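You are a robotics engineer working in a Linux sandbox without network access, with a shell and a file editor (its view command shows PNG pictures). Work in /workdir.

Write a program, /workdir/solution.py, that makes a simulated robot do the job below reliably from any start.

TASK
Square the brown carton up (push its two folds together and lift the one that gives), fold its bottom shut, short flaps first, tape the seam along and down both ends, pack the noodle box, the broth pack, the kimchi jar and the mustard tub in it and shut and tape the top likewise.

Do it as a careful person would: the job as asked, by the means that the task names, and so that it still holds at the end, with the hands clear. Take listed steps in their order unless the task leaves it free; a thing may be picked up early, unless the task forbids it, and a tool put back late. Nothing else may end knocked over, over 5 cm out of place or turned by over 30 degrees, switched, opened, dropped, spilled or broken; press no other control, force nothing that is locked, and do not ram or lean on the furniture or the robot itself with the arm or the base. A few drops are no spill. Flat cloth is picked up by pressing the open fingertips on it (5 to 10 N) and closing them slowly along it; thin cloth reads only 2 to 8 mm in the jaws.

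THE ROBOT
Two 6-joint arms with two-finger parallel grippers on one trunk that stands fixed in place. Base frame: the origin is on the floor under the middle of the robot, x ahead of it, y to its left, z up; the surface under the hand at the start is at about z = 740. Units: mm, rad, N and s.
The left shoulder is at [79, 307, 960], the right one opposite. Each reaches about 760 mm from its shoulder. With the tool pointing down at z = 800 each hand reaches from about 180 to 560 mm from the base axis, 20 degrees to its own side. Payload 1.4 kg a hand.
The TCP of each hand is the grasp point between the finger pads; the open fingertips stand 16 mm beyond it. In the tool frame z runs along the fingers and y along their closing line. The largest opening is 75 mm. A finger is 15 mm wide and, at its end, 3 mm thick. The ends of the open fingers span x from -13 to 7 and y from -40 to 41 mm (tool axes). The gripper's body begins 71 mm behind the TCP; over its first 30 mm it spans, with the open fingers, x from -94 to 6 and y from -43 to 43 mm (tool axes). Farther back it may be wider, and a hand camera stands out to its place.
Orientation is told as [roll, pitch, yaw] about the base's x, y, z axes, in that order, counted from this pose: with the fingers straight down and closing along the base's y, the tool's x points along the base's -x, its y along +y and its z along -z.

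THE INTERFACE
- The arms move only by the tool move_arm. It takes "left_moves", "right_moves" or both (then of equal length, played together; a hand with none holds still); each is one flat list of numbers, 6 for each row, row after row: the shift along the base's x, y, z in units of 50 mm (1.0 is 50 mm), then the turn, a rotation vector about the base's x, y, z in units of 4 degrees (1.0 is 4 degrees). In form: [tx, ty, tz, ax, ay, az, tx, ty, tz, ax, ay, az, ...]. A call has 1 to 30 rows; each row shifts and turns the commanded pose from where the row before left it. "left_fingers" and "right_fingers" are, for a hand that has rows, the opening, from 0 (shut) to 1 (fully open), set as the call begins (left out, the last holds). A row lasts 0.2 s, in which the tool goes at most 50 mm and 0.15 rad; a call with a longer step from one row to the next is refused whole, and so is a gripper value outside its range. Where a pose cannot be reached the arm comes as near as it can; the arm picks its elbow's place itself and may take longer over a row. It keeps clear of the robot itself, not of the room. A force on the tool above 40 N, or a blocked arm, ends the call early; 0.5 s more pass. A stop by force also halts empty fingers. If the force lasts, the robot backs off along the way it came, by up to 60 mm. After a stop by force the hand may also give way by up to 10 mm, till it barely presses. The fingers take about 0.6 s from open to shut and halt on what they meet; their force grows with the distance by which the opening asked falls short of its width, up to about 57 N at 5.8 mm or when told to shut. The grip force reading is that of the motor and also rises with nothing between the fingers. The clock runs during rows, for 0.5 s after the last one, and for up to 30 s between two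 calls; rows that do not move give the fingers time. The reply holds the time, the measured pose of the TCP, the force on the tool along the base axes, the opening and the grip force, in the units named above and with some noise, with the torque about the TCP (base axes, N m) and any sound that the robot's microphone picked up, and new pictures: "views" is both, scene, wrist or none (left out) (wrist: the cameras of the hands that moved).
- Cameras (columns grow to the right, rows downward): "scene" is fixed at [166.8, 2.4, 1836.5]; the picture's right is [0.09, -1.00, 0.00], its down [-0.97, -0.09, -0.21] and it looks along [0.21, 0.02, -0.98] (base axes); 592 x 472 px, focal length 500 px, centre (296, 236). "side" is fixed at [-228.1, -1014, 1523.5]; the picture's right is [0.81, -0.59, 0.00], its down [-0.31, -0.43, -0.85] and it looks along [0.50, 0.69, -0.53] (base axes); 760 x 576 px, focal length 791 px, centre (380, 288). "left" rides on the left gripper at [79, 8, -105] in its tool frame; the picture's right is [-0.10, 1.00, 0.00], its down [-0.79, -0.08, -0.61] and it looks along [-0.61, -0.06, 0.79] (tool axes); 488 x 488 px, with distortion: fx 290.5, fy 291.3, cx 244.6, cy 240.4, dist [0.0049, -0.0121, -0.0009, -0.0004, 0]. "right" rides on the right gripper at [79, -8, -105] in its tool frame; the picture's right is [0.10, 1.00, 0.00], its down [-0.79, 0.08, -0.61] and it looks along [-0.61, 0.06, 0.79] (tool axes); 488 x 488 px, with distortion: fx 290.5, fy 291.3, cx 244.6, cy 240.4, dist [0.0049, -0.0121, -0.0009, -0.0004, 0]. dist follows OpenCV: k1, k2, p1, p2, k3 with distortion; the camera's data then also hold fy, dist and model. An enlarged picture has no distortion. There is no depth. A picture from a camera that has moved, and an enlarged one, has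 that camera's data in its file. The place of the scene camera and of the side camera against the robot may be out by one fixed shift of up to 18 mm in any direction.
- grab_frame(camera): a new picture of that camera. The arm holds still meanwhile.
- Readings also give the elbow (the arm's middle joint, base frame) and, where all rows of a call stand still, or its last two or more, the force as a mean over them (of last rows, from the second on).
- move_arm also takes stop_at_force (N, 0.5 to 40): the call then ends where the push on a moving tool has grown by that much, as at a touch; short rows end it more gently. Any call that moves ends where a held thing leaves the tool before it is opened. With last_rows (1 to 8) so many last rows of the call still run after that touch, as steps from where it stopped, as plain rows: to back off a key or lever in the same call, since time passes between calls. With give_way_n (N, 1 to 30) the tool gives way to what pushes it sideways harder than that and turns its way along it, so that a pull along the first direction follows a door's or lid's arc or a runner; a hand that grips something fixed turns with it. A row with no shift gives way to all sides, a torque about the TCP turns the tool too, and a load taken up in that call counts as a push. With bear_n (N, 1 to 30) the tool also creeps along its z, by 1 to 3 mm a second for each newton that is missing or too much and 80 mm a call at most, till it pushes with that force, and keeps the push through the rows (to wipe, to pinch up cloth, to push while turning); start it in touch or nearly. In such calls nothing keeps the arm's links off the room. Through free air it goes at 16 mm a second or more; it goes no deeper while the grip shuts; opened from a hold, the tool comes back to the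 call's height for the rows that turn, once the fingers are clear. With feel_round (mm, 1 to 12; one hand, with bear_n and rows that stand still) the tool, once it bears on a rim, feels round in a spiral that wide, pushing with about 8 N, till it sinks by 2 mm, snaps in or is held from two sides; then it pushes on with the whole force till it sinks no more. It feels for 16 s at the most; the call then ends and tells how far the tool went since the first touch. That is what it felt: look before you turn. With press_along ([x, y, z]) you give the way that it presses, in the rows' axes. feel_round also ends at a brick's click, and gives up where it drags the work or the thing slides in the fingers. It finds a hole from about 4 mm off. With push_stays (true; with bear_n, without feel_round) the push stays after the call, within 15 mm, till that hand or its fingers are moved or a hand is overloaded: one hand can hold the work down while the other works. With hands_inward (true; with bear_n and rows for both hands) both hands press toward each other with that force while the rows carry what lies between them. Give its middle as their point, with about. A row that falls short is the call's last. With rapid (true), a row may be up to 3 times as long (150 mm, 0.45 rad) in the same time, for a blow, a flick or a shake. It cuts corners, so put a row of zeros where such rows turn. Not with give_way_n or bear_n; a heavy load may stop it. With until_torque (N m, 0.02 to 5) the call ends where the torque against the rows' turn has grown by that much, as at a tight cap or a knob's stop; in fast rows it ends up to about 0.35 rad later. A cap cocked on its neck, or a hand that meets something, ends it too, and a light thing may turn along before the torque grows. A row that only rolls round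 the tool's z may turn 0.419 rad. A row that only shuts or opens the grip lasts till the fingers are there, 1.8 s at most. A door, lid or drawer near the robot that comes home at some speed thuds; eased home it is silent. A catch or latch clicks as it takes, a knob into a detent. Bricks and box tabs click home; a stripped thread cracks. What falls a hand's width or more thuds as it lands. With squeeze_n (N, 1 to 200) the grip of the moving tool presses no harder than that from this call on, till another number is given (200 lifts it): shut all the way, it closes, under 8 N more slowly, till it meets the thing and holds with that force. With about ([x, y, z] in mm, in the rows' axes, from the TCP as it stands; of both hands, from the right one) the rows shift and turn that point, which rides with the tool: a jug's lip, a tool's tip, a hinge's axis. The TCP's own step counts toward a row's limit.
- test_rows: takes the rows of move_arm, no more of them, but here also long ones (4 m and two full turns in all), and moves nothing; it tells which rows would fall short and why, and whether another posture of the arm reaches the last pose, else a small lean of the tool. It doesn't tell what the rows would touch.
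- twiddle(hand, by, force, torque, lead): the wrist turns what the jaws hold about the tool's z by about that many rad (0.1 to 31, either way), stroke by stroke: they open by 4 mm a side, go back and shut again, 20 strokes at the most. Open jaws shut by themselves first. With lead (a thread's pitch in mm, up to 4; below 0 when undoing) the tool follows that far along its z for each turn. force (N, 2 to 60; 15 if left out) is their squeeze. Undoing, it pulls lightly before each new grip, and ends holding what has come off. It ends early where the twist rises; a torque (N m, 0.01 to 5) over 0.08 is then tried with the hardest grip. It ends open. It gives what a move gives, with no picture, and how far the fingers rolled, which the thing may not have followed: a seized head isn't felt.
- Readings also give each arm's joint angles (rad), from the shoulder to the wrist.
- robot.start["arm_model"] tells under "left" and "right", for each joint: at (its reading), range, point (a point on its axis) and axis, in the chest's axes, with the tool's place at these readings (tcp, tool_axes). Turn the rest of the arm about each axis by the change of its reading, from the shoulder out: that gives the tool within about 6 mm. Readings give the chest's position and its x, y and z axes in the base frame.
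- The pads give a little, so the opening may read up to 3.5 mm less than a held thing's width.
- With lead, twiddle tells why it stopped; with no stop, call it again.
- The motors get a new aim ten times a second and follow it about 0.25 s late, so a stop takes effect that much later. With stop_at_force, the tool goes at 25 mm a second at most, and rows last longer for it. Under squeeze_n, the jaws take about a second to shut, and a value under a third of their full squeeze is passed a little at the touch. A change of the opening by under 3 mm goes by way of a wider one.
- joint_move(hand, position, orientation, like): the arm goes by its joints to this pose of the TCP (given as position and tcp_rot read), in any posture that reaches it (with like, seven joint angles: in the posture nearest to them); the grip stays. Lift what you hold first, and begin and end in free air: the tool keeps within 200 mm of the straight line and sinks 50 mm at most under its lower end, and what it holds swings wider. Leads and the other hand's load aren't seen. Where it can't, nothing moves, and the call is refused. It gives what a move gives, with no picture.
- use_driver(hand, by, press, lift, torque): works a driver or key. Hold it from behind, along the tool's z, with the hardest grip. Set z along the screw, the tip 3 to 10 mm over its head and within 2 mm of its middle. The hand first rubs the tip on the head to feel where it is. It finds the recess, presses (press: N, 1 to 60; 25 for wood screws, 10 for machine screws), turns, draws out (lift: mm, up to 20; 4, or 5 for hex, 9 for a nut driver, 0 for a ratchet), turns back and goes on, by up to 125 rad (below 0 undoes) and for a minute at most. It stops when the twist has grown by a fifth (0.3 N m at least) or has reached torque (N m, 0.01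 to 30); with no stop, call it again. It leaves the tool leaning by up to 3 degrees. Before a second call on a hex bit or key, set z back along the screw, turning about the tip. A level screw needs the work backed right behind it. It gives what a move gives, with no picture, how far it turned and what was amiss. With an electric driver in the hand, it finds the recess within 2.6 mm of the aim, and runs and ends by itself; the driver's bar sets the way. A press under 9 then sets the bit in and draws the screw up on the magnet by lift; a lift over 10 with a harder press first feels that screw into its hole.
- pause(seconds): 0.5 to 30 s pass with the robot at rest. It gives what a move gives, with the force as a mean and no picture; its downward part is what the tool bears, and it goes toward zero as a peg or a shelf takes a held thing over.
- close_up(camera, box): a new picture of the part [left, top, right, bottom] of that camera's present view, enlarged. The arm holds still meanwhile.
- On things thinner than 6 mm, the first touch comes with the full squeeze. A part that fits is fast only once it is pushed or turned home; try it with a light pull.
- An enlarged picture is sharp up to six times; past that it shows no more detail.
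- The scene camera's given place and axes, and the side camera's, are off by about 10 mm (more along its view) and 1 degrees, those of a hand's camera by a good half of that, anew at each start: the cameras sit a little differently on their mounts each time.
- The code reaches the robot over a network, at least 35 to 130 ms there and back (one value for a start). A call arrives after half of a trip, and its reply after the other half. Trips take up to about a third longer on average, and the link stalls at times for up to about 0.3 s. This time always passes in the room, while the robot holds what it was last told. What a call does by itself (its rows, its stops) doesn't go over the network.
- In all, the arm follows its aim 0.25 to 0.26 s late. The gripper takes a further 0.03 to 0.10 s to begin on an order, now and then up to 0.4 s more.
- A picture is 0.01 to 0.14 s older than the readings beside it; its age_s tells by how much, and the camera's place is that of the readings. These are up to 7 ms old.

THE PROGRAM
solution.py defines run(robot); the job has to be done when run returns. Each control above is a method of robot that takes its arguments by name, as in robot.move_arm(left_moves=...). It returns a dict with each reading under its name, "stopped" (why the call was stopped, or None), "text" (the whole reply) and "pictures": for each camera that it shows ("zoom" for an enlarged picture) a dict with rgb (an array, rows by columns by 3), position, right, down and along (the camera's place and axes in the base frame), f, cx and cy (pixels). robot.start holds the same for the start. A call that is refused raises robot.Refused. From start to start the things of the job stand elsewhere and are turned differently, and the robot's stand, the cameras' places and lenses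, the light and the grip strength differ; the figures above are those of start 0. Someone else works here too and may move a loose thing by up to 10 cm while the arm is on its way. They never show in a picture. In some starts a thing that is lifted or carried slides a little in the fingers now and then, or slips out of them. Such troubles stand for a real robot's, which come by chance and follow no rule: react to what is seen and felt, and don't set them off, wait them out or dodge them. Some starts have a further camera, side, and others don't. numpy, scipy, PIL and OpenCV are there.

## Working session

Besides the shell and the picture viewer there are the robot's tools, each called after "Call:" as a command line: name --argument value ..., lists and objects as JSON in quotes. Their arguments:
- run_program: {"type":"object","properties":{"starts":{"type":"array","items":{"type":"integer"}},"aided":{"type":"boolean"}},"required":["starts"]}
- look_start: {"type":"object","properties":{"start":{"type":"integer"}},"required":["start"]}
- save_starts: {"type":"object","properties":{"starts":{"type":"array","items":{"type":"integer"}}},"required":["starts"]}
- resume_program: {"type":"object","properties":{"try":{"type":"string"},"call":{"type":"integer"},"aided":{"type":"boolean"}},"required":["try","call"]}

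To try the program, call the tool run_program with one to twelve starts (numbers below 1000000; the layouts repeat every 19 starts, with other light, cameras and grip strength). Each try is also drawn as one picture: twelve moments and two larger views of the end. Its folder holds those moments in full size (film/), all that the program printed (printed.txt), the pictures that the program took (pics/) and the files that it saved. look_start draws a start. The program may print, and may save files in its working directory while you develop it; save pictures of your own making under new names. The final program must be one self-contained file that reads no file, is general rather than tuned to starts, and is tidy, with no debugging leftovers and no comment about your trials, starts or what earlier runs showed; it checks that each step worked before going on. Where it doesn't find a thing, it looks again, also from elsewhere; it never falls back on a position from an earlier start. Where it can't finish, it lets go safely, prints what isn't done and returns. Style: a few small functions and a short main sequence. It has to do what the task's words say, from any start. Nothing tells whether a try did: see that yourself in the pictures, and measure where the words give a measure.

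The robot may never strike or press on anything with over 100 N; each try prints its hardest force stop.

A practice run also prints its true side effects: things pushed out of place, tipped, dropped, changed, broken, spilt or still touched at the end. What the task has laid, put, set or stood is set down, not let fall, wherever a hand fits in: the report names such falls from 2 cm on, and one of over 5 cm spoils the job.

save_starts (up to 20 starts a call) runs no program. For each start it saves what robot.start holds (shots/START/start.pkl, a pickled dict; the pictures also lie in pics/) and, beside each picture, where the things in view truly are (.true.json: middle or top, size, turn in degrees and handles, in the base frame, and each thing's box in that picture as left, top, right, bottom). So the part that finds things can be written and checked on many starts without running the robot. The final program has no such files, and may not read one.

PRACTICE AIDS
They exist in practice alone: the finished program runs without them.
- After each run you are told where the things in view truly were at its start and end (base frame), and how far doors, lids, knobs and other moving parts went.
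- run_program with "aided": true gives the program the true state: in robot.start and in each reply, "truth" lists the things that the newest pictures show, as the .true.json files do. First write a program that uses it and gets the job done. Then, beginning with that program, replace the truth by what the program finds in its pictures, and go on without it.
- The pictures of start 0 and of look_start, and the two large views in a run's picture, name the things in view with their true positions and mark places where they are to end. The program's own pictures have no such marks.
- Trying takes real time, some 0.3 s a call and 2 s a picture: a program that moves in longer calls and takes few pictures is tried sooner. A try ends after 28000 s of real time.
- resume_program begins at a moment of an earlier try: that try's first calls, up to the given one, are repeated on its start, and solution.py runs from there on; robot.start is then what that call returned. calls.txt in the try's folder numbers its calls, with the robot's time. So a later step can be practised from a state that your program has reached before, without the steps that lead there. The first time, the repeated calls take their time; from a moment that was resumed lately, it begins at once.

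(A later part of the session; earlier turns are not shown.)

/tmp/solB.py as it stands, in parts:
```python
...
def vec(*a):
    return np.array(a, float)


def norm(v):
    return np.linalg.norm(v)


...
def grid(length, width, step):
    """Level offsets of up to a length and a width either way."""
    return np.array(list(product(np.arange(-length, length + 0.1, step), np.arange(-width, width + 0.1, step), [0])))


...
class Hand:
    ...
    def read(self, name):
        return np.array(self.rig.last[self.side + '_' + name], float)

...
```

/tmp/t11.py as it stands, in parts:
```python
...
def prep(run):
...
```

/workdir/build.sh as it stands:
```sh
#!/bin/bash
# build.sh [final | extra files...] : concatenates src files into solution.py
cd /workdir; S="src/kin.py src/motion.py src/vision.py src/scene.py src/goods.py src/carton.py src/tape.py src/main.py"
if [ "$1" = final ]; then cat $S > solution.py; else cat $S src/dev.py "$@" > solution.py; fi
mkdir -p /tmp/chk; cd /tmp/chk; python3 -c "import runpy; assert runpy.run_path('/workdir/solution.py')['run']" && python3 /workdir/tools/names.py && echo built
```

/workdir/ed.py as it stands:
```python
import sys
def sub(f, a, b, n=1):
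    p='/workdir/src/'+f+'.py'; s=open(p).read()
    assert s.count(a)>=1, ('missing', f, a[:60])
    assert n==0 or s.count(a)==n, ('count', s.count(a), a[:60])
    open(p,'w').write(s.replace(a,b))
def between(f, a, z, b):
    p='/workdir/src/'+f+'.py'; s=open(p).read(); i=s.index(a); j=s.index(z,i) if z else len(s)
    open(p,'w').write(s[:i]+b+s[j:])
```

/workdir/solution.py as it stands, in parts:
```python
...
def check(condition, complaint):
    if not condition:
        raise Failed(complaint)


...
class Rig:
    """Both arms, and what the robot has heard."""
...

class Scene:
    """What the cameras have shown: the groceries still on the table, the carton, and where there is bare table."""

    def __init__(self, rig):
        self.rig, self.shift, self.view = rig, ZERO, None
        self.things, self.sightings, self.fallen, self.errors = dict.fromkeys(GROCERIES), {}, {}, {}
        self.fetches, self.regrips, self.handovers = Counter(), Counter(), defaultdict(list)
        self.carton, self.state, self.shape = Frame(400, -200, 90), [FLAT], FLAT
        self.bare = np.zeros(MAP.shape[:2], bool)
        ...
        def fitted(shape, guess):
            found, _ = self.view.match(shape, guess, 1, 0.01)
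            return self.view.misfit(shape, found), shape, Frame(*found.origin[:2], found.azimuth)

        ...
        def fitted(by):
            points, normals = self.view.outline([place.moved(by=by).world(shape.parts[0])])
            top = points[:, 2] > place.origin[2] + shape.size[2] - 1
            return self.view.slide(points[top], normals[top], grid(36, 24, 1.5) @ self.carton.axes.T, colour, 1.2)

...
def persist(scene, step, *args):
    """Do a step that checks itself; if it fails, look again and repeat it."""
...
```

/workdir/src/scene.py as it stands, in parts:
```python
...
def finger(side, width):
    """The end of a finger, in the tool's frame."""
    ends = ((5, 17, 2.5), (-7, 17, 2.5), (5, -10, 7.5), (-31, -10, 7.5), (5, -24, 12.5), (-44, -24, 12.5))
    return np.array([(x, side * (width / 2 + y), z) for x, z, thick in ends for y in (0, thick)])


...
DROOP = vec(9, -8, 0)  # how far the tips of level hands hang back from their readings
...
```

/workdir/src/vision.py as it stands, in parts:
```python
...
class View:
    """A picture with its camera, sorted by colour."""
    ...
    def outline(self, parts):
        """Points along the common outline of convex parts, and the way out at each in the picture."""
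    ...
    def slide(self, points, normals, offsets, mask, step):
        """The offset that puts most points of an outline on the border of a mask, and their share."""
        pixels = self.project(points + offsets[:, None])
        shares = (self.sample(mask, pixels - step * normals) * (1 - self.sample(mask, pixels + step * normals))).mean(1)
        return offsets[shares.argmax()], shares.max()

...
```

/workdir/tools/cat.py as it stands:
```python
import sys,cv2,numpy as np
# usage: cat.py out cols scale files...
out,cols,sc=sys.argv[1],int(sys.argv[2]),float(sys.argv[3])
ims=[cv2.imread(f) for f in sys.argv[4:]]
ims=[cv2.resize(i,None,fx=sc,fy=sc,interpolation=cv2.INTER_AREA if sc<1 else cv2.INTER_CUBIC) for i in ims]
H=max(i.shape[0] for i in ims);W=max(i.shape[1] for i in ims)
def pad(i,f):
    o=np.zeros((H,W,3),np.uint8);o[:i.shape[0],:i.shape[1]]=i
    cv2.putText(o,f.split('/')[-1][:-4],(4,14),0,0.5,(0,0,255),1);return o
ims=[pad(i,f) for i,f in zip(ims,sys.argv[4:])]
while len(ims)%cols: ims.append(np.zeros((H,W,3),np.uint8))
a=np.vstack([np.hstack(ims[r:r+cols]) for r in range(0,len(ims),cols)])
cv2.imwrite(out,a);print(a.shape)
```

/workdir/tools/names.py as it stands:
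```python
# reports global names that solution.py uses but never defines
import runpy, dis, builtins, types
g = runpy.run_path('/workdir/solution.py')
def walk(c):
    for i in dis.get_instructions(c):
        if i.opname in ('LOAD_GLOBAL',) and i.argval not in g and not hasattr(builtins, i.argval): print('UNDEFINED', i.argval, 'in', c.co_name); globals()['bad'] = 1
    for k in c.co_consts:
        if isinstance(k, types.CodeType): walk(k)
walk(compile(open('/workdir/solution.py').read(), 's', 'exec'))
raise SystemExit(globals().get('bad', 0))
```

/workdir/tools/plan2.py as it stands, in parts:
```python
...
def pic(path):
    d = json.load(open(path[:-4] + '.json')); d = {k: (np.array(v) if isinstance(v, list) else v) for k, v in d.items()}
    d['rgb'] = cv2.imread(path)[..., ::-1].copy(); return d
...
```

View /workdir/view/a.png

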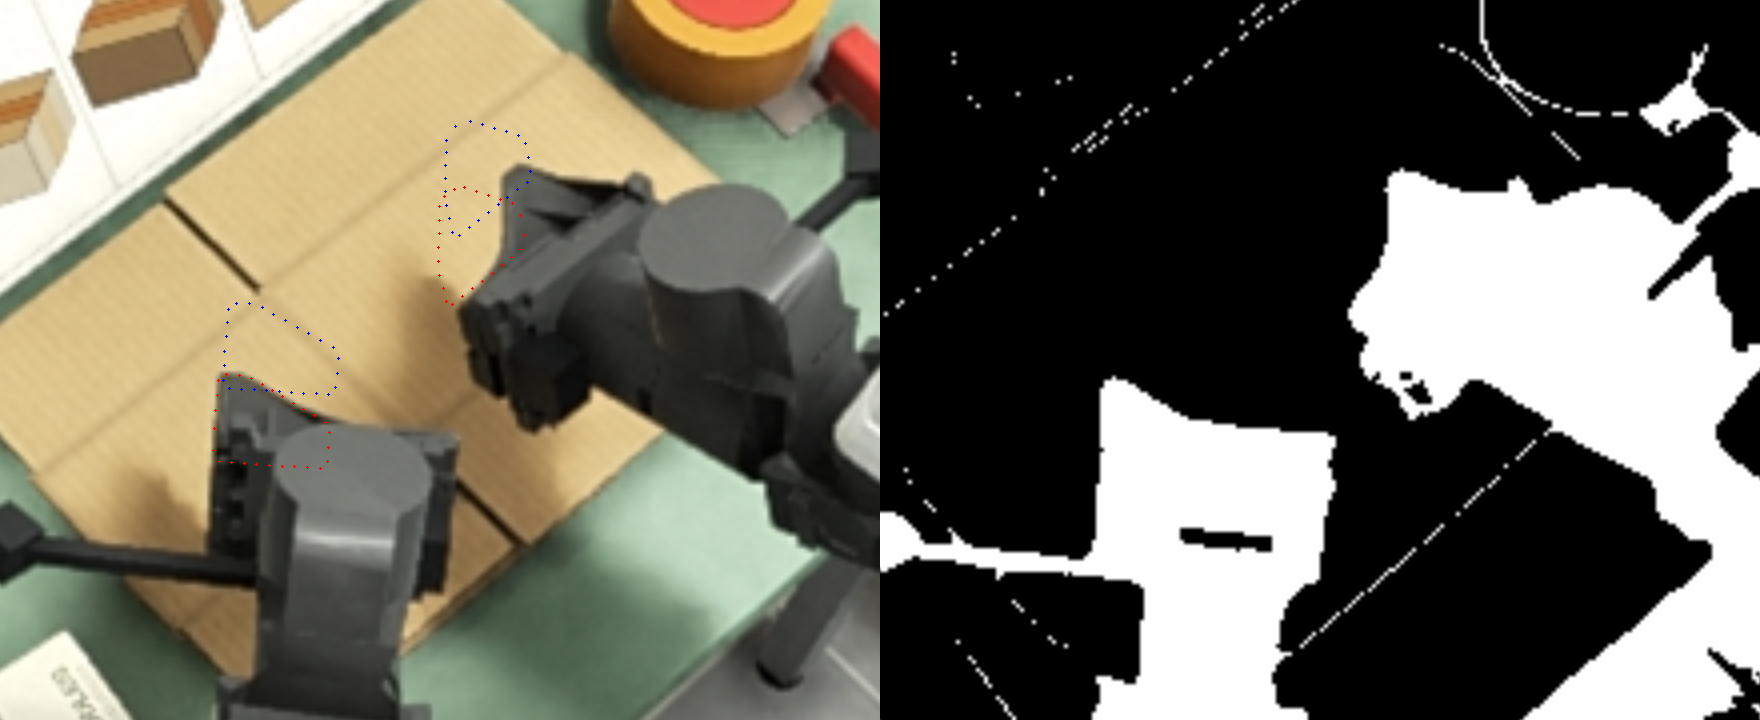

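```bash
cd /workdir; cat > /tmp/t12.py <<'EOF'
import sys
part=int(sys.argv[1]); sys.argv=['x']
exec(open('/tmp/t11.py').read())
tips=np.vstack([finger(-1,0),finger(1,0)])
def fit(view,p,R,o):
    seen,_,s=view.fit([tips],p+o,R,vec(15,15,0.01,0.01,0.01,3),12,'grey','not grey'); return seen-p,s
for run in sorted(glob.glob('/workdir/runs/08[89]_start*')+glob.glob('/workdir/runs/09[01]_start*'))[part::2]:
    run=os.path.basename(run); P,shift,true,poses,flat=prep(run); view=View(pic(P[2]),shift)
    rough,_=view.slide(*view.outline([p+tips@R.T for p,R in poses]),grid(66,66,3),'grey',2)
    old=[fit(view,p,R,rough) for p,R in poses]
    own=[fit(view,p,R,view.slide(*view.outline([p+tips@R.T]),rough+grid(39,39,3),'grey',2)[0]) for p,R in poses]
    new=[o if o[1]>0.4 else n for o,n in zip(old,own)]
    def err(f):
        g=[o for o,s in f if s>0.4]
        return '%d %4.0f'%(len(g),norm((np.mean(g,0)+DROOP)[:2]-true)) if g else '0    -'
    print(run,'old',err(old),'new',err(new),'own',err(own),[(o[:2].round().tolist(),round(float(s),2)) for o,s in old],[(o[:2].round().tolist(),round(float(s),2)) for o,s in own],flush=True)
EOF
(timeout 100 python3 /tmp/t12.py 0 > /tmp/o0 2>&1 &  timeout 100 python3 /tmp/t12.py 1 > /tmp/o1 2>&1; wait); sort /tmp/o0 /tmp/o1
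```

```text
088_start114 old 1   11 new 2    7 own 2    7 [([-23.0, 28.0], 0.59), ([-21.0, 27.0], 0.0)] [([-23.0, 28.0], 0.59), ([-35.0, 0.0], 0.55)]
088_start115 old 2    4 new 2    4 own 2    4 [([-7.0, 33.0], 0.59), ([-10.0, 7.0], 0.55)] [([-7.0, 33.0], 0.59), ([-10.0, 5.0], 0.58)]
088_start116 old 2   11 new 2   11 own 2   10 [([-1.0, 1.0], 0.52), ([-7.0, -12.0], 0.44)] [([-1.0, 1.0], 0.52), ([-8.0, -16.0], 0.48)]
088_start117 old 1   15 new 1   15 own 1   15 [([9.0, 25.0], 0.56), ([3.0, 22.0], 0.08)] [([9.0, 25.0], 0.56), ([3.0, 3.0], 0.4)]
088_start118 old 1   12 new 2    9 own 2    9 [([-23.0, 31.0], 0.64), ([-29.0, 13.0], 0.32)] [([-22.0, 31.0], 0.65), ([-26.0, 7.0], 0.63)]
088_start119 old 1   14 new 2   14 own 2   14 [([4.0, -20.0], 0.0), ([-1.0, -24.0], 0.66)] [([-10.0, 6.0], 0.71), ([-1.0, -24.0], 0.66)]
088_start120 old 1   15 new 2    7 own 2    7 [([-17.0, -20.0], 0.1), ([-22.0, -23.0], 0.7)] [([-34.0, 1.0], 0.68), ([-22.0, -23.0], 0.7)]
088_start121 old 1   17 new 2    6 own 2    6 [([-10.0, 54.0], 0.6), ([-9.0, 54.0], 0.0)] [([-10.0, 54.0], 0.6), ([-19.0, 23.0], 0.54)]
088_start122 old 1   17 new 2    8 own 2    8 [([-25.0, 24.0], 0.56), ([-24.0, 24.0], 0.0)] [([-25.0, 24.0], 0.56), ([-29.0, -15.0], 0.59)]
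088_start123 old 1   17 new 2   11 own 2   11 [([-13.0, 34.0], 0.63), ([-12.0, 33.0], 0.0)] [([-13.0, 34.0], 0.63), ([-29.0, 2.0], 0.59)]
088_start124 old 2   19 new 2   19 own 2   16 [([-12.0, 42.0], 0.65), ([-10.0, 31.0], 0.56)] [([-11.0, 42.0], 0.63), ([-5.0, 28.0], 0.72)]
088_start125 old 1   26 new 2   14 own 2   14 [([-3.0, 19.0], 0.56), ([-4.0, 23.0], 0.13)] [([-3.0, 19.0], 0.56), ([-15.0, -6.0], 0.42)]
089_start126 old 1   22 new 2   10 own 2   10 [([-2.0, 10.0], 0.59), ([-3.0, 8.0], 0.04)] [([-2.0, 10.0], 0.59), ([-11.0, -16.0], 0.48)]
089_start127 old 1   21 new 2   10 own 2   10 [([-18.0, 6.0], 0.0), ([-21.0, 6.0], 0.67)] [([-18.0, 32.0], 0.67), ([-21.0, 6.0], 0.67)]
089_start128 old 1   22 new 2    2 own 2    2 [([-6.0, -6.0], 0.0), ([-8.0, -6.0], 0.56)] [([-4.0, 32.0], 0.57), ([-8.0, -6.0], 0.56)]
089_start129 old 1   14 new 2   11 own 2   11 [([-16.0, 14.0], 0.61), ([-16.0, 13.0], 0.0)] [([-16.0, 14.0], 0.61), ([-18.0, -12.0], 0.56)]
089_start130 old 2    8 new 2    8 own 2    9 [([-30.0, 8.0], 0.66), ([-37.0, -8.0], 0.68)] [([-29.0, 10.0], 0.65), ([-37.0, -8.0], 0.68)]
089_start131 old 2    8 new 2    8 own 2    7 [([-9.0, 17.0], 0.64), ([-8.0, 8.0], 0.58)] [([-9.0, 17.0], 0.61), ([-6.0, 7.0], 0.58)]
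089_start132 old 1   10 new 2    1 own 2    1 [([-37.0, 18.0], 0.55), ([-33.0, 5.0], 0.31)] [([-37.0, 18.0], 0.55), ([-32.0, 2.0], 0.41)]
089_start133 old 1   12 new 2    5 own 2    5 [([-33.0, 28.0], 0.58), ([-41.0, 10.0], 0.4)] [([-33.0, 28.0], 0.58), ([-45.0, 7.0], 0.48)]
089_start134 old 1   11 new 2    3 own 2    3 [([-34.0, 34.0], 0.58), ([-45.0, 23.0], 0.19)] [([-34.0, 34.0], 0.62), ([-29.0, 6.0], 0.58)]
089_start135 old 2    8 new 2    8 own 2    9 [([-45.0, 19.0], 0.59), ([-50.0, 8.0], 0.48)] [([-45.0, 19.0], 0.59), ([-51.0, 6.0], 0.46)]
089_start136 old 1   16 new 1   16 own 1   16 [([-20.0, 24.0], 0.56), ([-16.0, 32.0], 0.1)] [([-20.0, 24.0], 0.56), ([-34.0, 50.0], 0.33)]
089_start137 old 1   60 new 2   37 own 2   37 [([-55.0, 42.0], 0.31), ([-54.0, 42.0], 0.41)] [([-26.0, 5.0], 0.62), ([-54.0, 42.0], 0.41)]
090_start136 old 1   16 new 1   16 own 1   16 [([-20.0, 25.0], 0.56), ([-15.0, 32.0], 0.1)] [([-20.0, 25.0], 0.56), ([-22.0, 0.0], 0.36)]
090_start138 old 1   19 new 2   14 own 2   14 [([-5.0, -19.0], 0.12), ([-15.0, -27.0], 0.63)] [([-23.0, -1.0], 0.61), ([-15.0, -27.0], 0.63)]
090_start139 old 1   24 new 2   18 own 2   18 [([-18.0, 10.0], 0.03), ([-24.0, 2.0], 0.67)] [([-34.0, 30.0], 0.69), ([-24.0, 2.0], 0.67)]
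090_start140 old 1   20 new 2    6 own 2    6 [([-26.0, 35.0], 0.59), ([-27.0, 36.0], 0.0)] [([-26.0, 35.0], 0.59), ([-38.0, 4.0], 0.54)]
090_start141 old 1   25 new 2   10 own 2   10 [([-12.0, -3.0], 0.0), ([-14.0, -4.0], 0.6)] [([-7.0, 34.0], 0.63), ([-14.0, -4.0], 0.6)]
090_start142 old 1   18 new 2    6 own 2    6 [([-8.0, 38.0], 0.61), ([-9.0, 39.0], 0.0)] [([-8.0, 38.0], 0.61), ([-21.0, 1.0], 0.56)]
090_start143 old 2   18 new 2   18 own 2   16 [([-29.0, 18.0], 0.67), ([-25.0, 8.0], 0.66)] [([-28.0, 18.0], 0.67), ([-23.0, 7.0], 0.67)]
090_start144 old 1   20 new 2    8 own 2    8 [([-21.0, 33.0], 0.55), ([-29.0, 31.0], 0.13)] [([-21.0, 33.0], 0.55), ([-25.0, 9.0], 0.42)]
090_start152 old 1   13 new 2    8 own 2    8 [([-7.0, 8.0], 0.57), ([-12.0, -4.0], 0.29)] [([-7.0, 8.0], 0.57), ([-15.0, -8.0], 0.52)]
090_start153 old 1   20 new 2    6 own 2    6 [([-6.0, 13.0], 0.58), ([-3.0, -9.0], 0.17)] [([-6.0, 13.0], 0.58), ([-5.0, -17.0], 0.48)]
090_start154 old 2   11 new 2   11 own 2   11 [([-13.0, 21.0], 0.63), ([-19.0, 9.0], 0.54)] [([-13.0, 21.0], 0.63), ([-20.0, 8.0], 0.58)]
090_start155 old 1   56 new 1   56 own 1   18 [([-36.0, 29.0], 0.47), ([-25.0, 19.0], 0.37)] [([-14.0, -6.0], 0.56), ([-60.0, 28.0], 0.35)]
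091_start141 old 1   24 new 2   11 own 2   11 [([-12.0, -3.0], 0.0), ([-15.0, -3.0], 0.61)] [([-7.0, 35.0], 0.61), ([-15.0, -3.0], 0.61)]
091_start145 old 1   19 new 2    9 own 2    9 [([-27.0, 28.0], 0.59), ([-24.0, 27.0], 0.0)] [([-27.0, 28.0], 0.59), ([-37.0, -1.0], 0.52)]
091_start146 old 1    9 new 2    6 own 2    6 [([-9.0, 14.0], 0.57), ([-9.0, 15.0], 0.0)] [([-9.0, 14.0], 0.57), ([-19.0, -12.0], 0.54)]
091_start147 old 1   27 new 2    8 own 2    8 [([-33.0, 32.0], 0.55), ([-33.0, 33.0], 0.0)] [([-33.0, 32.0], 0.55), ([-36.0, -10.0], 0.55)]
091_start148 old 1   12 new 2    9 own 2    9 [([-26.0, 7.0], 0.61), ([-27.0, -11.0], 0.36)] [([-26.0, 7.0], 0.62), ([-28.0, -15.0], 0.58)]
091_start149 old 1    9 new 2    4 own 2    3 [([-20.0, 21.0], 0.57), ([-25.0, 14.0], 0.1)] [([-20.0, 21.0], 0.57), ([-25.0, 2.0], 0.43)]
091_start150 old 1    9 new 2    7 own 2    7 [([-10.0, 36.0], 0.56), ([-16.0, 33.0], 0.13)] [([-9.0, 36.0], 0.6), ([-6.0, 13.0], 0.43)]
091_start151 old 1   12 new 2    5 own 2    5 [([-17.0, 32.0], 0.64), ([-20.0, 30.0], 0.15)] [([-17.0, 32.0], 0.66), ([-4.0, 14.0], 0.52)]
091_start156 old 2    3 new 2    3 own 2    2 [([-5.0, 16.0], 0.59), ([-7.0, -2.0], 0.52)] [([-5.0, 16.0], 0.59), ([-7.0, -5.0], 0.52)]
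091_start157 old 1   16 new 2   10 own 2   10 [([-23.0, 25.0], 0.54), ([-21.0, 5.0], 0.39)] [([-23.0, 25.0], 0.54), ([-20.0, -1.0], 0.57)]
091_start160 old 1   18 new 2    3 own 2    3 [([4.0, 19.0], 0.56), ([6.0, 18.0], 0.0)] [([4.0, 19.0], 0.56), ([1.0, -21.0], 0.58)]
091_start161 old 1   21 new 2    4 own 2    4 [([-5.0, 21.0], 0.62), ([-3.0, 21.0], 0.0)] [([-5.0, 21.0], 0.62), ([-16.0, -14.0], 0.61)]
```

```bash
cd /workdir; cmp solution.py old/solution_091.py && cat >> solution.py <<'EOF'


_old = fingertip_offset
def fingertip_offset(view, poses):
    tips = np.vstack([finger(-1, 0), finger(1, 0)])
    rough, s = view.slide(*view.outline([p + tips @ R.T for p, R in poses]), grid(66, 66, 3), 'grey', 2)
    print('poses', [(p.round(1).tolist(), R.round(4).tolist()) for p, R in poses], 'rough', rough, s)
    for p, R in poses:
        own, s2 = view.slide(*view.outline([p + tips @ R.T]), grid(66, 66, 3), 'grey', 2)
        for o in (rough, own):
            seen, _, support = view.fit([tips], p + o, R, vec(15, 15, 0.01, 0.01, 0.01, 3), 12, 'grey', 'not grey')
            print('  from', o, round(float(s2), 2), '->', (seen - p).round(), round(float(support), 2))
    return _old(view, poses)


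def run(robot):
    scene = Scene(Rig(robot))
    persist(scene, Scene.place_camera)
    print('shift', scene.shift)
EOF
```

```text
(no output)
```

Call:
resume_program --try "091_start145" --call 1

```text
start 145: the program ran to its end; ended at 41 s after 23 calls; force stops 0; side effects: none; picture: runs/092_start145/film.png
truly, at the start (base frame, mm): brown carton middle [523.0, -176.0, 742.0], turned -90.0 degrees; noodle box middle [423.0, 11.0, 757.0], turned -6.0 degrees; brown carton inside top [474.0, -176.0, 818.0], turned -90.0 degrees; broth pack middle [664.0, 64.0, 772.0], turned -131.0 degrees; kimchi jar middle [407.0, 102.0, 770.0], turned -3.0 degrees; mustard tub middle [571.0, 70.0, 760.0], turned -36.0 degrees; tie ring middle [408.0, 435.0, 746.0], turned -45.0 degrees; brown carton back bottom flap middle [430.0, -327.0, 751.0], turned to 0.0 degrees (shut 90.0, open 0.0); brown carton front bottom flap middle [429.0, -177.0, 742.0], turned to 0.0 degrees (shut 90.0, open 0.0); brown carton left bottom flap middle [433.0, -141.0, 748.0], turned to 0.0 degrees (shut 90.0, open 0.0); brown carton right bottom flap middle [434.0, -362.0, 744.0], turned to -0.0 degrees (shut 90.0, open 0.0); splash pan middle [425.0, 260.0, 749.0], turned -78.0 degrees; brown carton back wall middle [524.0, -326.0, 751.0], turned to 178.0 degrees (shut 90.0, open 0.0); brown carton left wall middle [523.0, -141.0, 748.0], turned to 2.0 degrees (shut 90.0, open 0.0); brown carton right wall middle [524.0, -361.0, 744.0], turned to 2.0 degrees (shut 90.0, open 0.0); cup washer foot middle [585.0, 385.0, 759.0], turned -90.0 degrees
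truly, at the end (base frame, mm): brown carton middle [523.0, -176.0, 742.0], turned -90.0 degrees; noodle box middle [423.0, 11.0, 757.0], turned -6.0 degrees; brown carton inside top [474.0, -176.0, 818.0], turned -90.0 degrees; broth pack middle [664.0, 64.0, 772.0], turned -131.0 degrees; kimchi jar middle [407.0, 102.0, 770.0], turned -3.0 degrees; mustard tub middle [571.0, 70.0, 760.0], turned -36.0 degrees; brown carton left wall middle [523.0, -141.0, 748.0], turned to 2.0 degrees (shut 90.0, open 0.0); brown carton left bottom flap middle [433.0, -141.0, 748.0], turned to 0.0 degrees (shut 90.0, open 0.0); brown carton back wall middle [524.0, -326.0, 751.0], turned to 178.0 degrees (shut 90.0, open 0.0); brown carton back bottom flap middle [430.0, -327.0, 751.0], turned to 0.0 degrees (shut 90.0, open 0.0); brown carton front bottom flap middle [429.0, -177.0, 742.0], turned to 0.0 degrees (shut 90.0, open 0.0); brown carton right wall middle [524.0, -361.0, 744.0], turned to 2.0 degrees (shut 90.0, open 0.0); brown carton left top flap middle [613.0, -140.0, 748.0], turned to 0.0 degrees (shut 90.0, open 0.0); brown carton right bottom flap middle [434.0, -362.0, 744.0], turned to -0.0 degrees (shut 90.0, open 0.0); brown carton front top flap middle [617.0, -175.0, 742.0], turned to 0.0 degrees (shut 90.0, open 0.0); brown carton back top flap middle [618.0, -325.0, 751.0], turned to 0.0 degrees (shut 90.0, open 0.0)
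truly, parts that move: brown carton back bottom flap turns from 90 (shut) to 0 (open) degrees: 0 at the start, 0 to 0 on the way, 0 at the end; brown carton front bottom flap turns from 90 (shut) to 0 (open) degrees: 0 at the start, 0 to 0 on the way, 0 at the end; brown carton left bottom flap turns from 90 (shut) to 0 (open) degrees: 0 at the start, 0 to 0 on the way, 0 at the end; brown carton right bottom flap turns from 90 (shut) to 0 (open) degrees: -0 at the start, -0 to -0 on the way, -0 at the end; brown carton back wall turns from 90 (shut) to 0 (open) degrees: 178 at the start, 178 to 178 on the way, 178 at the end; brown carton left wall turns from 90 (shut) to 0 (open) degrees: 2 at the start, 2 to 2 on the way, 2 at the end; brown carton right wall turns from 90 (shut) to 0 (open) degrees: 2 at the start, 2 to 2 on the way, 2 at the end; brown carton left top flap turns from 90 (shut) to 0 (open) degrees: 0 at the start, 0 to 0 on the way, 0 at the end
poses [([498.5, -134.4, 869.3], [[0.7055, 0.2712, 0.6547], [0.7086, -0.2583, -0.6566], [-0.009, 0.9272, -0.3744]]), ([491.9, -301.4, 866.8], [[0.0052, -0.3717, 0.9284], [-1.0, -0.0001, 0.0056], [-0.002, -0.9284, -0.3717]])] rough [-57.  54.   0.] 0.32853517
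  from [-57.  54.   0.] 0.58 -> [-59.  53.  -0.] 0.36
  from [-21.  18.   0.] 0.58 -> [-22.  17.  -0.] 0.58
  from [-57.  54.   0.] 0.51 -> [-56.  54.   0.] 0.36
  from [-21.   6.   0.] 0.51 -> [-23.   7.  -0.] 0.5
Mishap: the fingertips are not in sight
poses [([498.5, -136.1, 867.1], [[0.7034, 0.2727, 0.6564], [0.7107, -0.2555, -0.6554], [-0.011, 0.9276, -0.3735]]), ([491.7, -300.7, 866.7], [[0.0012, -0.3698, 0.9291], [-1.0, 0.0023, 0.0022], [-0.003, -0.9291, -0.3698]])] rough [-57.  54.   0.] 0.33603922
  from [-57.  54.   0.] 0.57 -> [-59.  53.  -0.] 0.36
  from [-21.  18.   0.] 0.57 -> [-23.  18.  -0.] 0.59
  from [-57.  54.   0.] 0.5 -> [-57.  55.  -0.] 0.44
  from [-24.   6.   0.] 0.5 -> [-24.   7.  -0.] 0.52
shift [ 48.05172551 -47.25981498  -5.68102   ]
```

```bash
cd /workdir; cp solution.py /tmp/diag.py; cp old/solution_091.py solution.py
```

```text
(no output)
```

```bash
cd /workdir; cat > /tmp/e.py <<'EOF'
exec(open('/workdir/ed.py').read())
sub('scene','''    tips = np.vstack([finger(-1, 0), finger(1, 0)])
    rough, _ = view.slide(*view.outline([p + tips @ R.T for p, R in poses]), grid(66, 66, 3), 'grey', 2)
    fits = [view.fit([tips], p + rough, R, vec(15, 15, 0.01, 0.01, 0.01, 3), 12, 'grey', 'not grey') for p, R in poses]
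    offsets = [seen - p for (seen, _, support), (p, _) in zip(fits, poses) if support > 0.4]
    check(offsets, 'the fingertips are not in sight')
    return np.mean(offsets, 0)
''','''    def fitted(p, R):
        rough, _ = view.slide(*view.outline([p + tips @ R.T]), grid(66, 66, 3), 'grey', 2)
        seen, _, support = view.fit([tips], p + rough, R, vec(15, 15, 0.01, 0.01, 0.01, 3), 12, 'grey', 'not grey')
        return seen - p, support

    tips = np.vstack([finger(-1, 0), finger(1, 0)])
    fits = [fit for fit in (fitted(p, R) for p, R in poses) if fit[1] > 0.4]
    check(fits, 'the fingertips are not in sight')
    surest, _ = max(fits, key=lambda fit: fit[1])
    return np.mean([offset for offset, _ in fits if norm(offset - surest) < 32], 0)
''')
EOF
python3 /tmp/e.py; ./build.sh final; awk 'length>120' solution.py; diff old/solution_091.py solution.py | wc -l
cat > /tmp/t13.py <<'EOF'
import sys
part=int(sys.argv[1]); sys.argv=['x']
exec(open('/tmp/t11.py').read())
o=open('/workdir/old/solution_091.py').read(); exec(o[o.index('def fingertip_offset'):o.index('class Scene')].replace('fingertip_offset','old_offset'))
for run in sorted(glob.glob('/workdir/runs/08[89]_start*')+glob.glob('/workdir/runs/09[01]_start*'))[part::2]:
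    run=os.path.basename(run); P,shift,true,poses,flat=prep(run); view=View(pic(P[2]),shift)
    poses=[(p+d,R) for (p,R),d in zip(poses,(vec(-7,13,8),vec(-13,-4,7)))]; out=[]
    for f in (old_offset,fingertip_offset):
        try: out.append('%3.0f'%norm((f(view,poses)+DROOP)[:2]-true))
        except Failed: out.append('  -')
    print(run[9:],*out,end=' |',flush=True)
EOF
(timeout 60 python3 /tmp/t13.py 0 > /tmp/o0 2>&1 &  timeout 60 python3 /tmp/t13.py 1 > /tmp/o1 2>&1; wait); cat /tmp/o0 /tmp/o1; echo; for r in 090 091; do ls -l --time-style=+%T runs/${r}_*/printed.txt runs/${r}_*/pics/000_scene.png| awk '{print $6}' | tr '\n' ' '; echo; done
```

```text
built
17
114   5   6 |116   5   5 |118   6   5 |120   7   8 |122   7   6 |124   9  10 |126   8   7 |128   6   7 |130   9   9 |132   7   7 |134  11  12 |136   9   9 |136   9   9 |139  13  12 |141   6   5 |143   7   7 |152   4   4 |154   4   4 |141   5   5 |146   6   6 |148   3   3 |150   8   9 |156   7   7 |160   8   7 |115  10   9 |117   9   9 |119   5   4 |121   1   1 |123   1   1 |125  13  17 |127  11  11 |129   7   6 |131   1   3 |133   4   4 |135   1   1 |137   2   2 |138   7   7 |140   5   5 |142   2   2 |144  11  11 |153   6   6 |155   9   9 |145   4   3 |147  19  13 |149   4   4 |151   8   8 |157   6   5 |161   7   6 |
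00:00:00 16:26:21 00:00:00 16:47:04 00:00:00 16:25:35 00:00:00 16:38:49 00:00:00 16:43:10 00:00:00 16:24:52 00:00:00 16:49:04 00:00:00 16:24:52 00:00:00 16:45:25 00:00:00 16:48:03 00:00:00 16:41:22 00:00:00 16:26:22 
00:00:00 17:06:23 00:00:00 17:26:59 00:00:00 17:07:00 00:00:00 17:07:47 00:00:00 17:07:00 00:00:00 17:07:49 00:00:00 17:07:42 00:00:00 17:07:42 00:00:00 17:07:03 00:00:00 17:06:23 00:00:00 17:25:17 00:00:00 17:06:23 
```

```bash
cd /workdir; cp solution.py old/solution_final.py; grep -n "^JOB" -A16 solution.py; printf '\n\nJOB = JOB[:[words for words, *_ in JOB].index("fold the short bottom flaps")]\n' >> solution.py; tail -3 solution.py
```

```text
1878:JOB = [('find the things', persist, survey),
1879-       ('square the carton up', change, lying(UPTURNED), square_up),
1880-       ('stand it bottom up', change, standing(UPTURNED + FLAP), stand_up, UPTURNED),
1881-       ('fold the short bottom flaps', persist, fold_short_flaps, UPTURNED),
1882-       ('fold the long bottom flaps', persist, fold_long_flaps, UPTURNED),
1883-       ('tape the bottom', persist, tape, UPTURNED, 6),
1884-       ('turn the carton over', turn_over),
1885-       *[('pack the ' + name, persist, pack, name) for name in PACKING],
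1886-       ('fold the short top flaps', persist, fold_short_flaps, UPRIGHT),
1887-       ('fold the long top flaps', persist, fold_long_flaps, UPRIGHT),
1888-       ('tape the top', persist, tape, UPRIGHT, 9),
1889-       ('put the tape gun back', persist, put_gun_back)]
1890-
1891-
1892-def run(robot):
1893-    scene = Scene(Rig(robot))
1894-    for k, (_, driver, *step) in enumerate(JOB):


JOB = JOB[:[words for words, *_ in JOB].index("fold the short bottom flaps")]
```

Call:
resume_program --try "091_start145" --call 1

```text
start 145: the program ran to its end; ended at 222 s after 101 calls; force stops 0; side effects: none; picture: runs/093_start145/film.png
truly, at the start (base frame, mm): brown carton middle [523.0, -176.0, 742.0], turned -90.0 degrees; noodle box middle [423.0, 11.0, 757.0], turned -6.0 degrees; brown carton inside top [474.0, -176.0, 818.0], turned -90.0 degrees; broth pack middle [664.0, 64.0, 772.0], turned -131.0 degrees; kimchi jar middle [407.0, 102.0, 770.0], turned -3.0 degrees; mustard tub middle [571.0, 70.0, 760.0], turned -36.0 degrees; tie ring middle [408.0, 435.0, 746.0], turned -45.0 degrees; brown carton back bottom flap middle [430.0, -327.0, 751.0], turned to 0.0 degrees (shut 90.0, open 0.0); brown carton front bottom flap middle [429.0, -177.0, 742.0], turned to 0.0 degrees (shut 90.0, open 0.0); brown carton left bottom flap middle [433.0, -141.0, 748.0], turned to 0.0 degrees (shut 90.0, open 0.0); brown carton right bottom flap middle [434.0, -362.0, 744.0], turned to -0.0 degrees (shut 90.0, open 0.0); splash pan middle [425.0, 260.0, 749.0], turned -78.0 degrees; brown carton back wall middle [524.0, -326.0, 751.0], turned to 178.0 degrees (shut 90.0, open 0.0); brown carton left wall middle [523.0, -141.0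, 748.0], turned to 2.0 degrees (shut 90.0, open 0.0); brown carton right wall middle [524.0, -361.0, 744.0], turned to 2.0 degrees (shut 90.0, open 0.0); cup washer foot middle [585.0, 385.0, 759.0], turned -90.0 degrees
truly, at the end (base frame, mm): brown carton middle [332.0, -140.0, 871.0], turned -90.0 degrees; noodle box middle [545.0, 159.0, 757.0], turned 84.0 degrees; brown carton inside top [408.0, -140.0, 921.0], turned -90.0 degrees; broth pack middle [664.0, 64.0, 772.0], turned -131.0 degrees; kimchi jar middle [379.0, 139.0, 770.0], turned -3.0 degrees; mustard tub middle [457.0, 139.0, 760.0], turned -36.0 degrees; brown carton right bottom flap middle [408.0, -259.0, 961.0], turned to -0.0 degrees (shut 90.0, open 0.0); tie ring middle [408.0, 435.0, 746.0], turned -45.0 degrees; brown carton right wall middle [408.0, -259.0, 871.0], turned to 84.5 degrees (shut 90.0, open 0.0); brown carton front bottom flap middle [332.0, -140.0, 965.0], turned to 0.7 degrees (shut 90.0, open 0.0); brown carton right top flap middle [408.0, -259.0, 782.0], turned to -0.0 degrees (shut 90.0, open 0.0); red tape gun middle [509.0, -515.0, 769.0], turned -4.0 degrees; splash pan middle [425.0, 260.0, 749.0], turned -78.0 degrees
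truly, parts that move: brown carton back bottom flap turns from 90 (shut) to 0 (open) degrees: 0 at the start, -35.8 to 5.6 on the way, -2 at the end; brown carton front bottom flap turns from 90 (shut) to 0 (open) degrees: 0 at the start, 0 to 0.7 on the way, 0.7 at the end; brown carton left bottom flap turns from 90 (shut) to 0 (open) degrees: 0 at the start, 0 to 0 on the way, 0 at the end; brown carton right bottom flap turns from 90 (shut) to 0 (open) degrees: -0 at the start, -0 to -0 on the way, -0 at the end; brown carton back wall turns from 90 (shut) to 0 (open) degrees: 178 at the start, 45 to 178 on the way, 95.5 at the end; brown carton left wall turns from 90 (shut) to 0 (open) degrees: 2 at the start, 2 to 135 on the way, 84.5 at the end; brown carton right wall turns from 90 (shut) to 0 (open) degrees: 2 at the start, 2 to 135 on the way, 84.5 at the end; brown carton left top flap turns from 90 (shut) to 0 (open) degrees: 0 at the start, 0 to 0 on the way, 0 at the end
```

```bash
cd /workdir; cp old/solution_final.py solution.py
```

```text
(no output)
```

```bash
cd /workdir; ./build.sh final; cmp solution.py old/solution_final.py && echo same; python3 -m py_compile solution.py && echo compiles; diff old/solution_091.py solution.py; tail -12 solution.py; cat runs/093_start145/printed.txt; python3 tools/cat.py view/a.png 4 0.75 $(for s in 141 156 160; do ls runs/091_start$s/pics/*scene.png | tail -1; done) $(ls runs/093_start145/pics/*scene.png | tail -1)
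```

```text
built
same
compiles
678a679,683
>     def fitted(p, R):
>         rough, _ = view.slide(*view.outline([p + tips @ R.T]), grid(66, 66, 3), 'grey', 2)
>         seen, _, support = view.fit([tips], p + rough, R, vec(15, 15, 0.01, 0.01, 0.01, 3), 12, 'grey', 'not grey')
>         return seen - p, support
> 
680,684c685,688
<     rough, _ = view.slide(*view.outline([p + tips @ R.T for p, R in poses]), grid(66, 66, 3), 'grey', 2)
<     fits = [view.fit([tips], p + rough, R, vec(15, 15, 0.01, 0.01, 0.01, 3), 12, 'grey', 'not grey') for p, R in poses]
<     offsets = [seen - p for (seen, _, support), (p, _) in zip(fits, poses) if support > 0.4]
<     check(offsets, 'the fingertips are not in sight')
<     return np.mean(offsets, 0)
---
>     fits = [fit for fit in (fitted(p, R) for p, R in poses) if fit[1] > 0.4]
>     check(fits, 'the fingertips are not in sight')
>     surest, _ = max(fits, key=lambda fit: fit[1])
>     return np.mean([offset for offset, _ in fits if norm(offset - surest) < 32], 0)
       ('put the tape gun back', persist, put_gun_back)]


def run(robot):
    scene = Scene(Rig(robot))
    for k, (_, driver, *step) in enumerate(JOB):
        try:
            driver(scene, *step)
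        except (Failed, robot.Refused) as mishap:
            print('Stopped, as %s. Not done: %s.' % (mishap, ', '.join(words for words, *_ in JOB[k:])))
            worked(scene, back_off)
            return
(354, 1776, 3)
```

View /workdir/view/a.png

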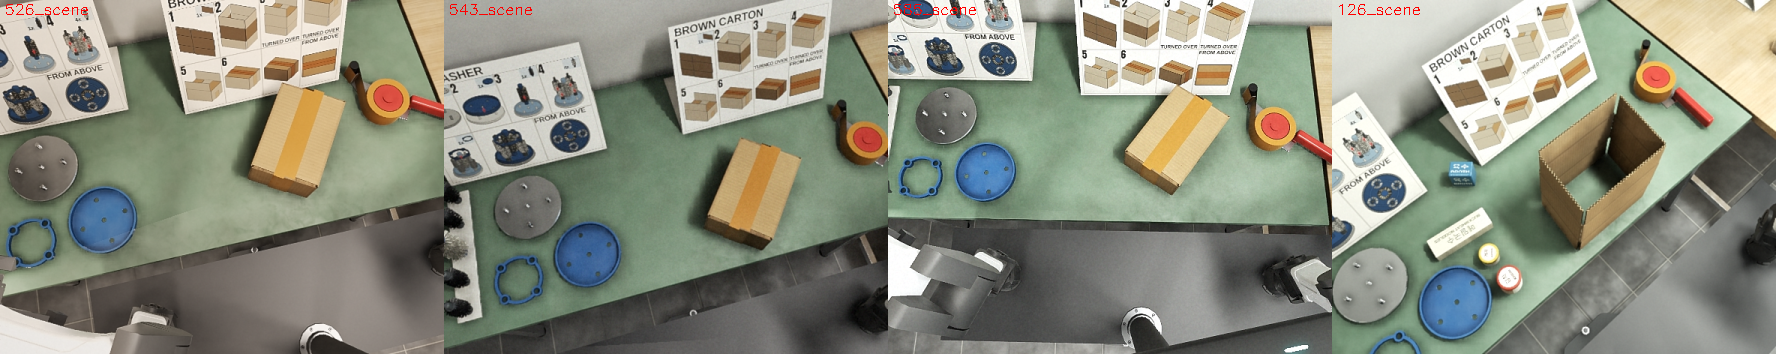

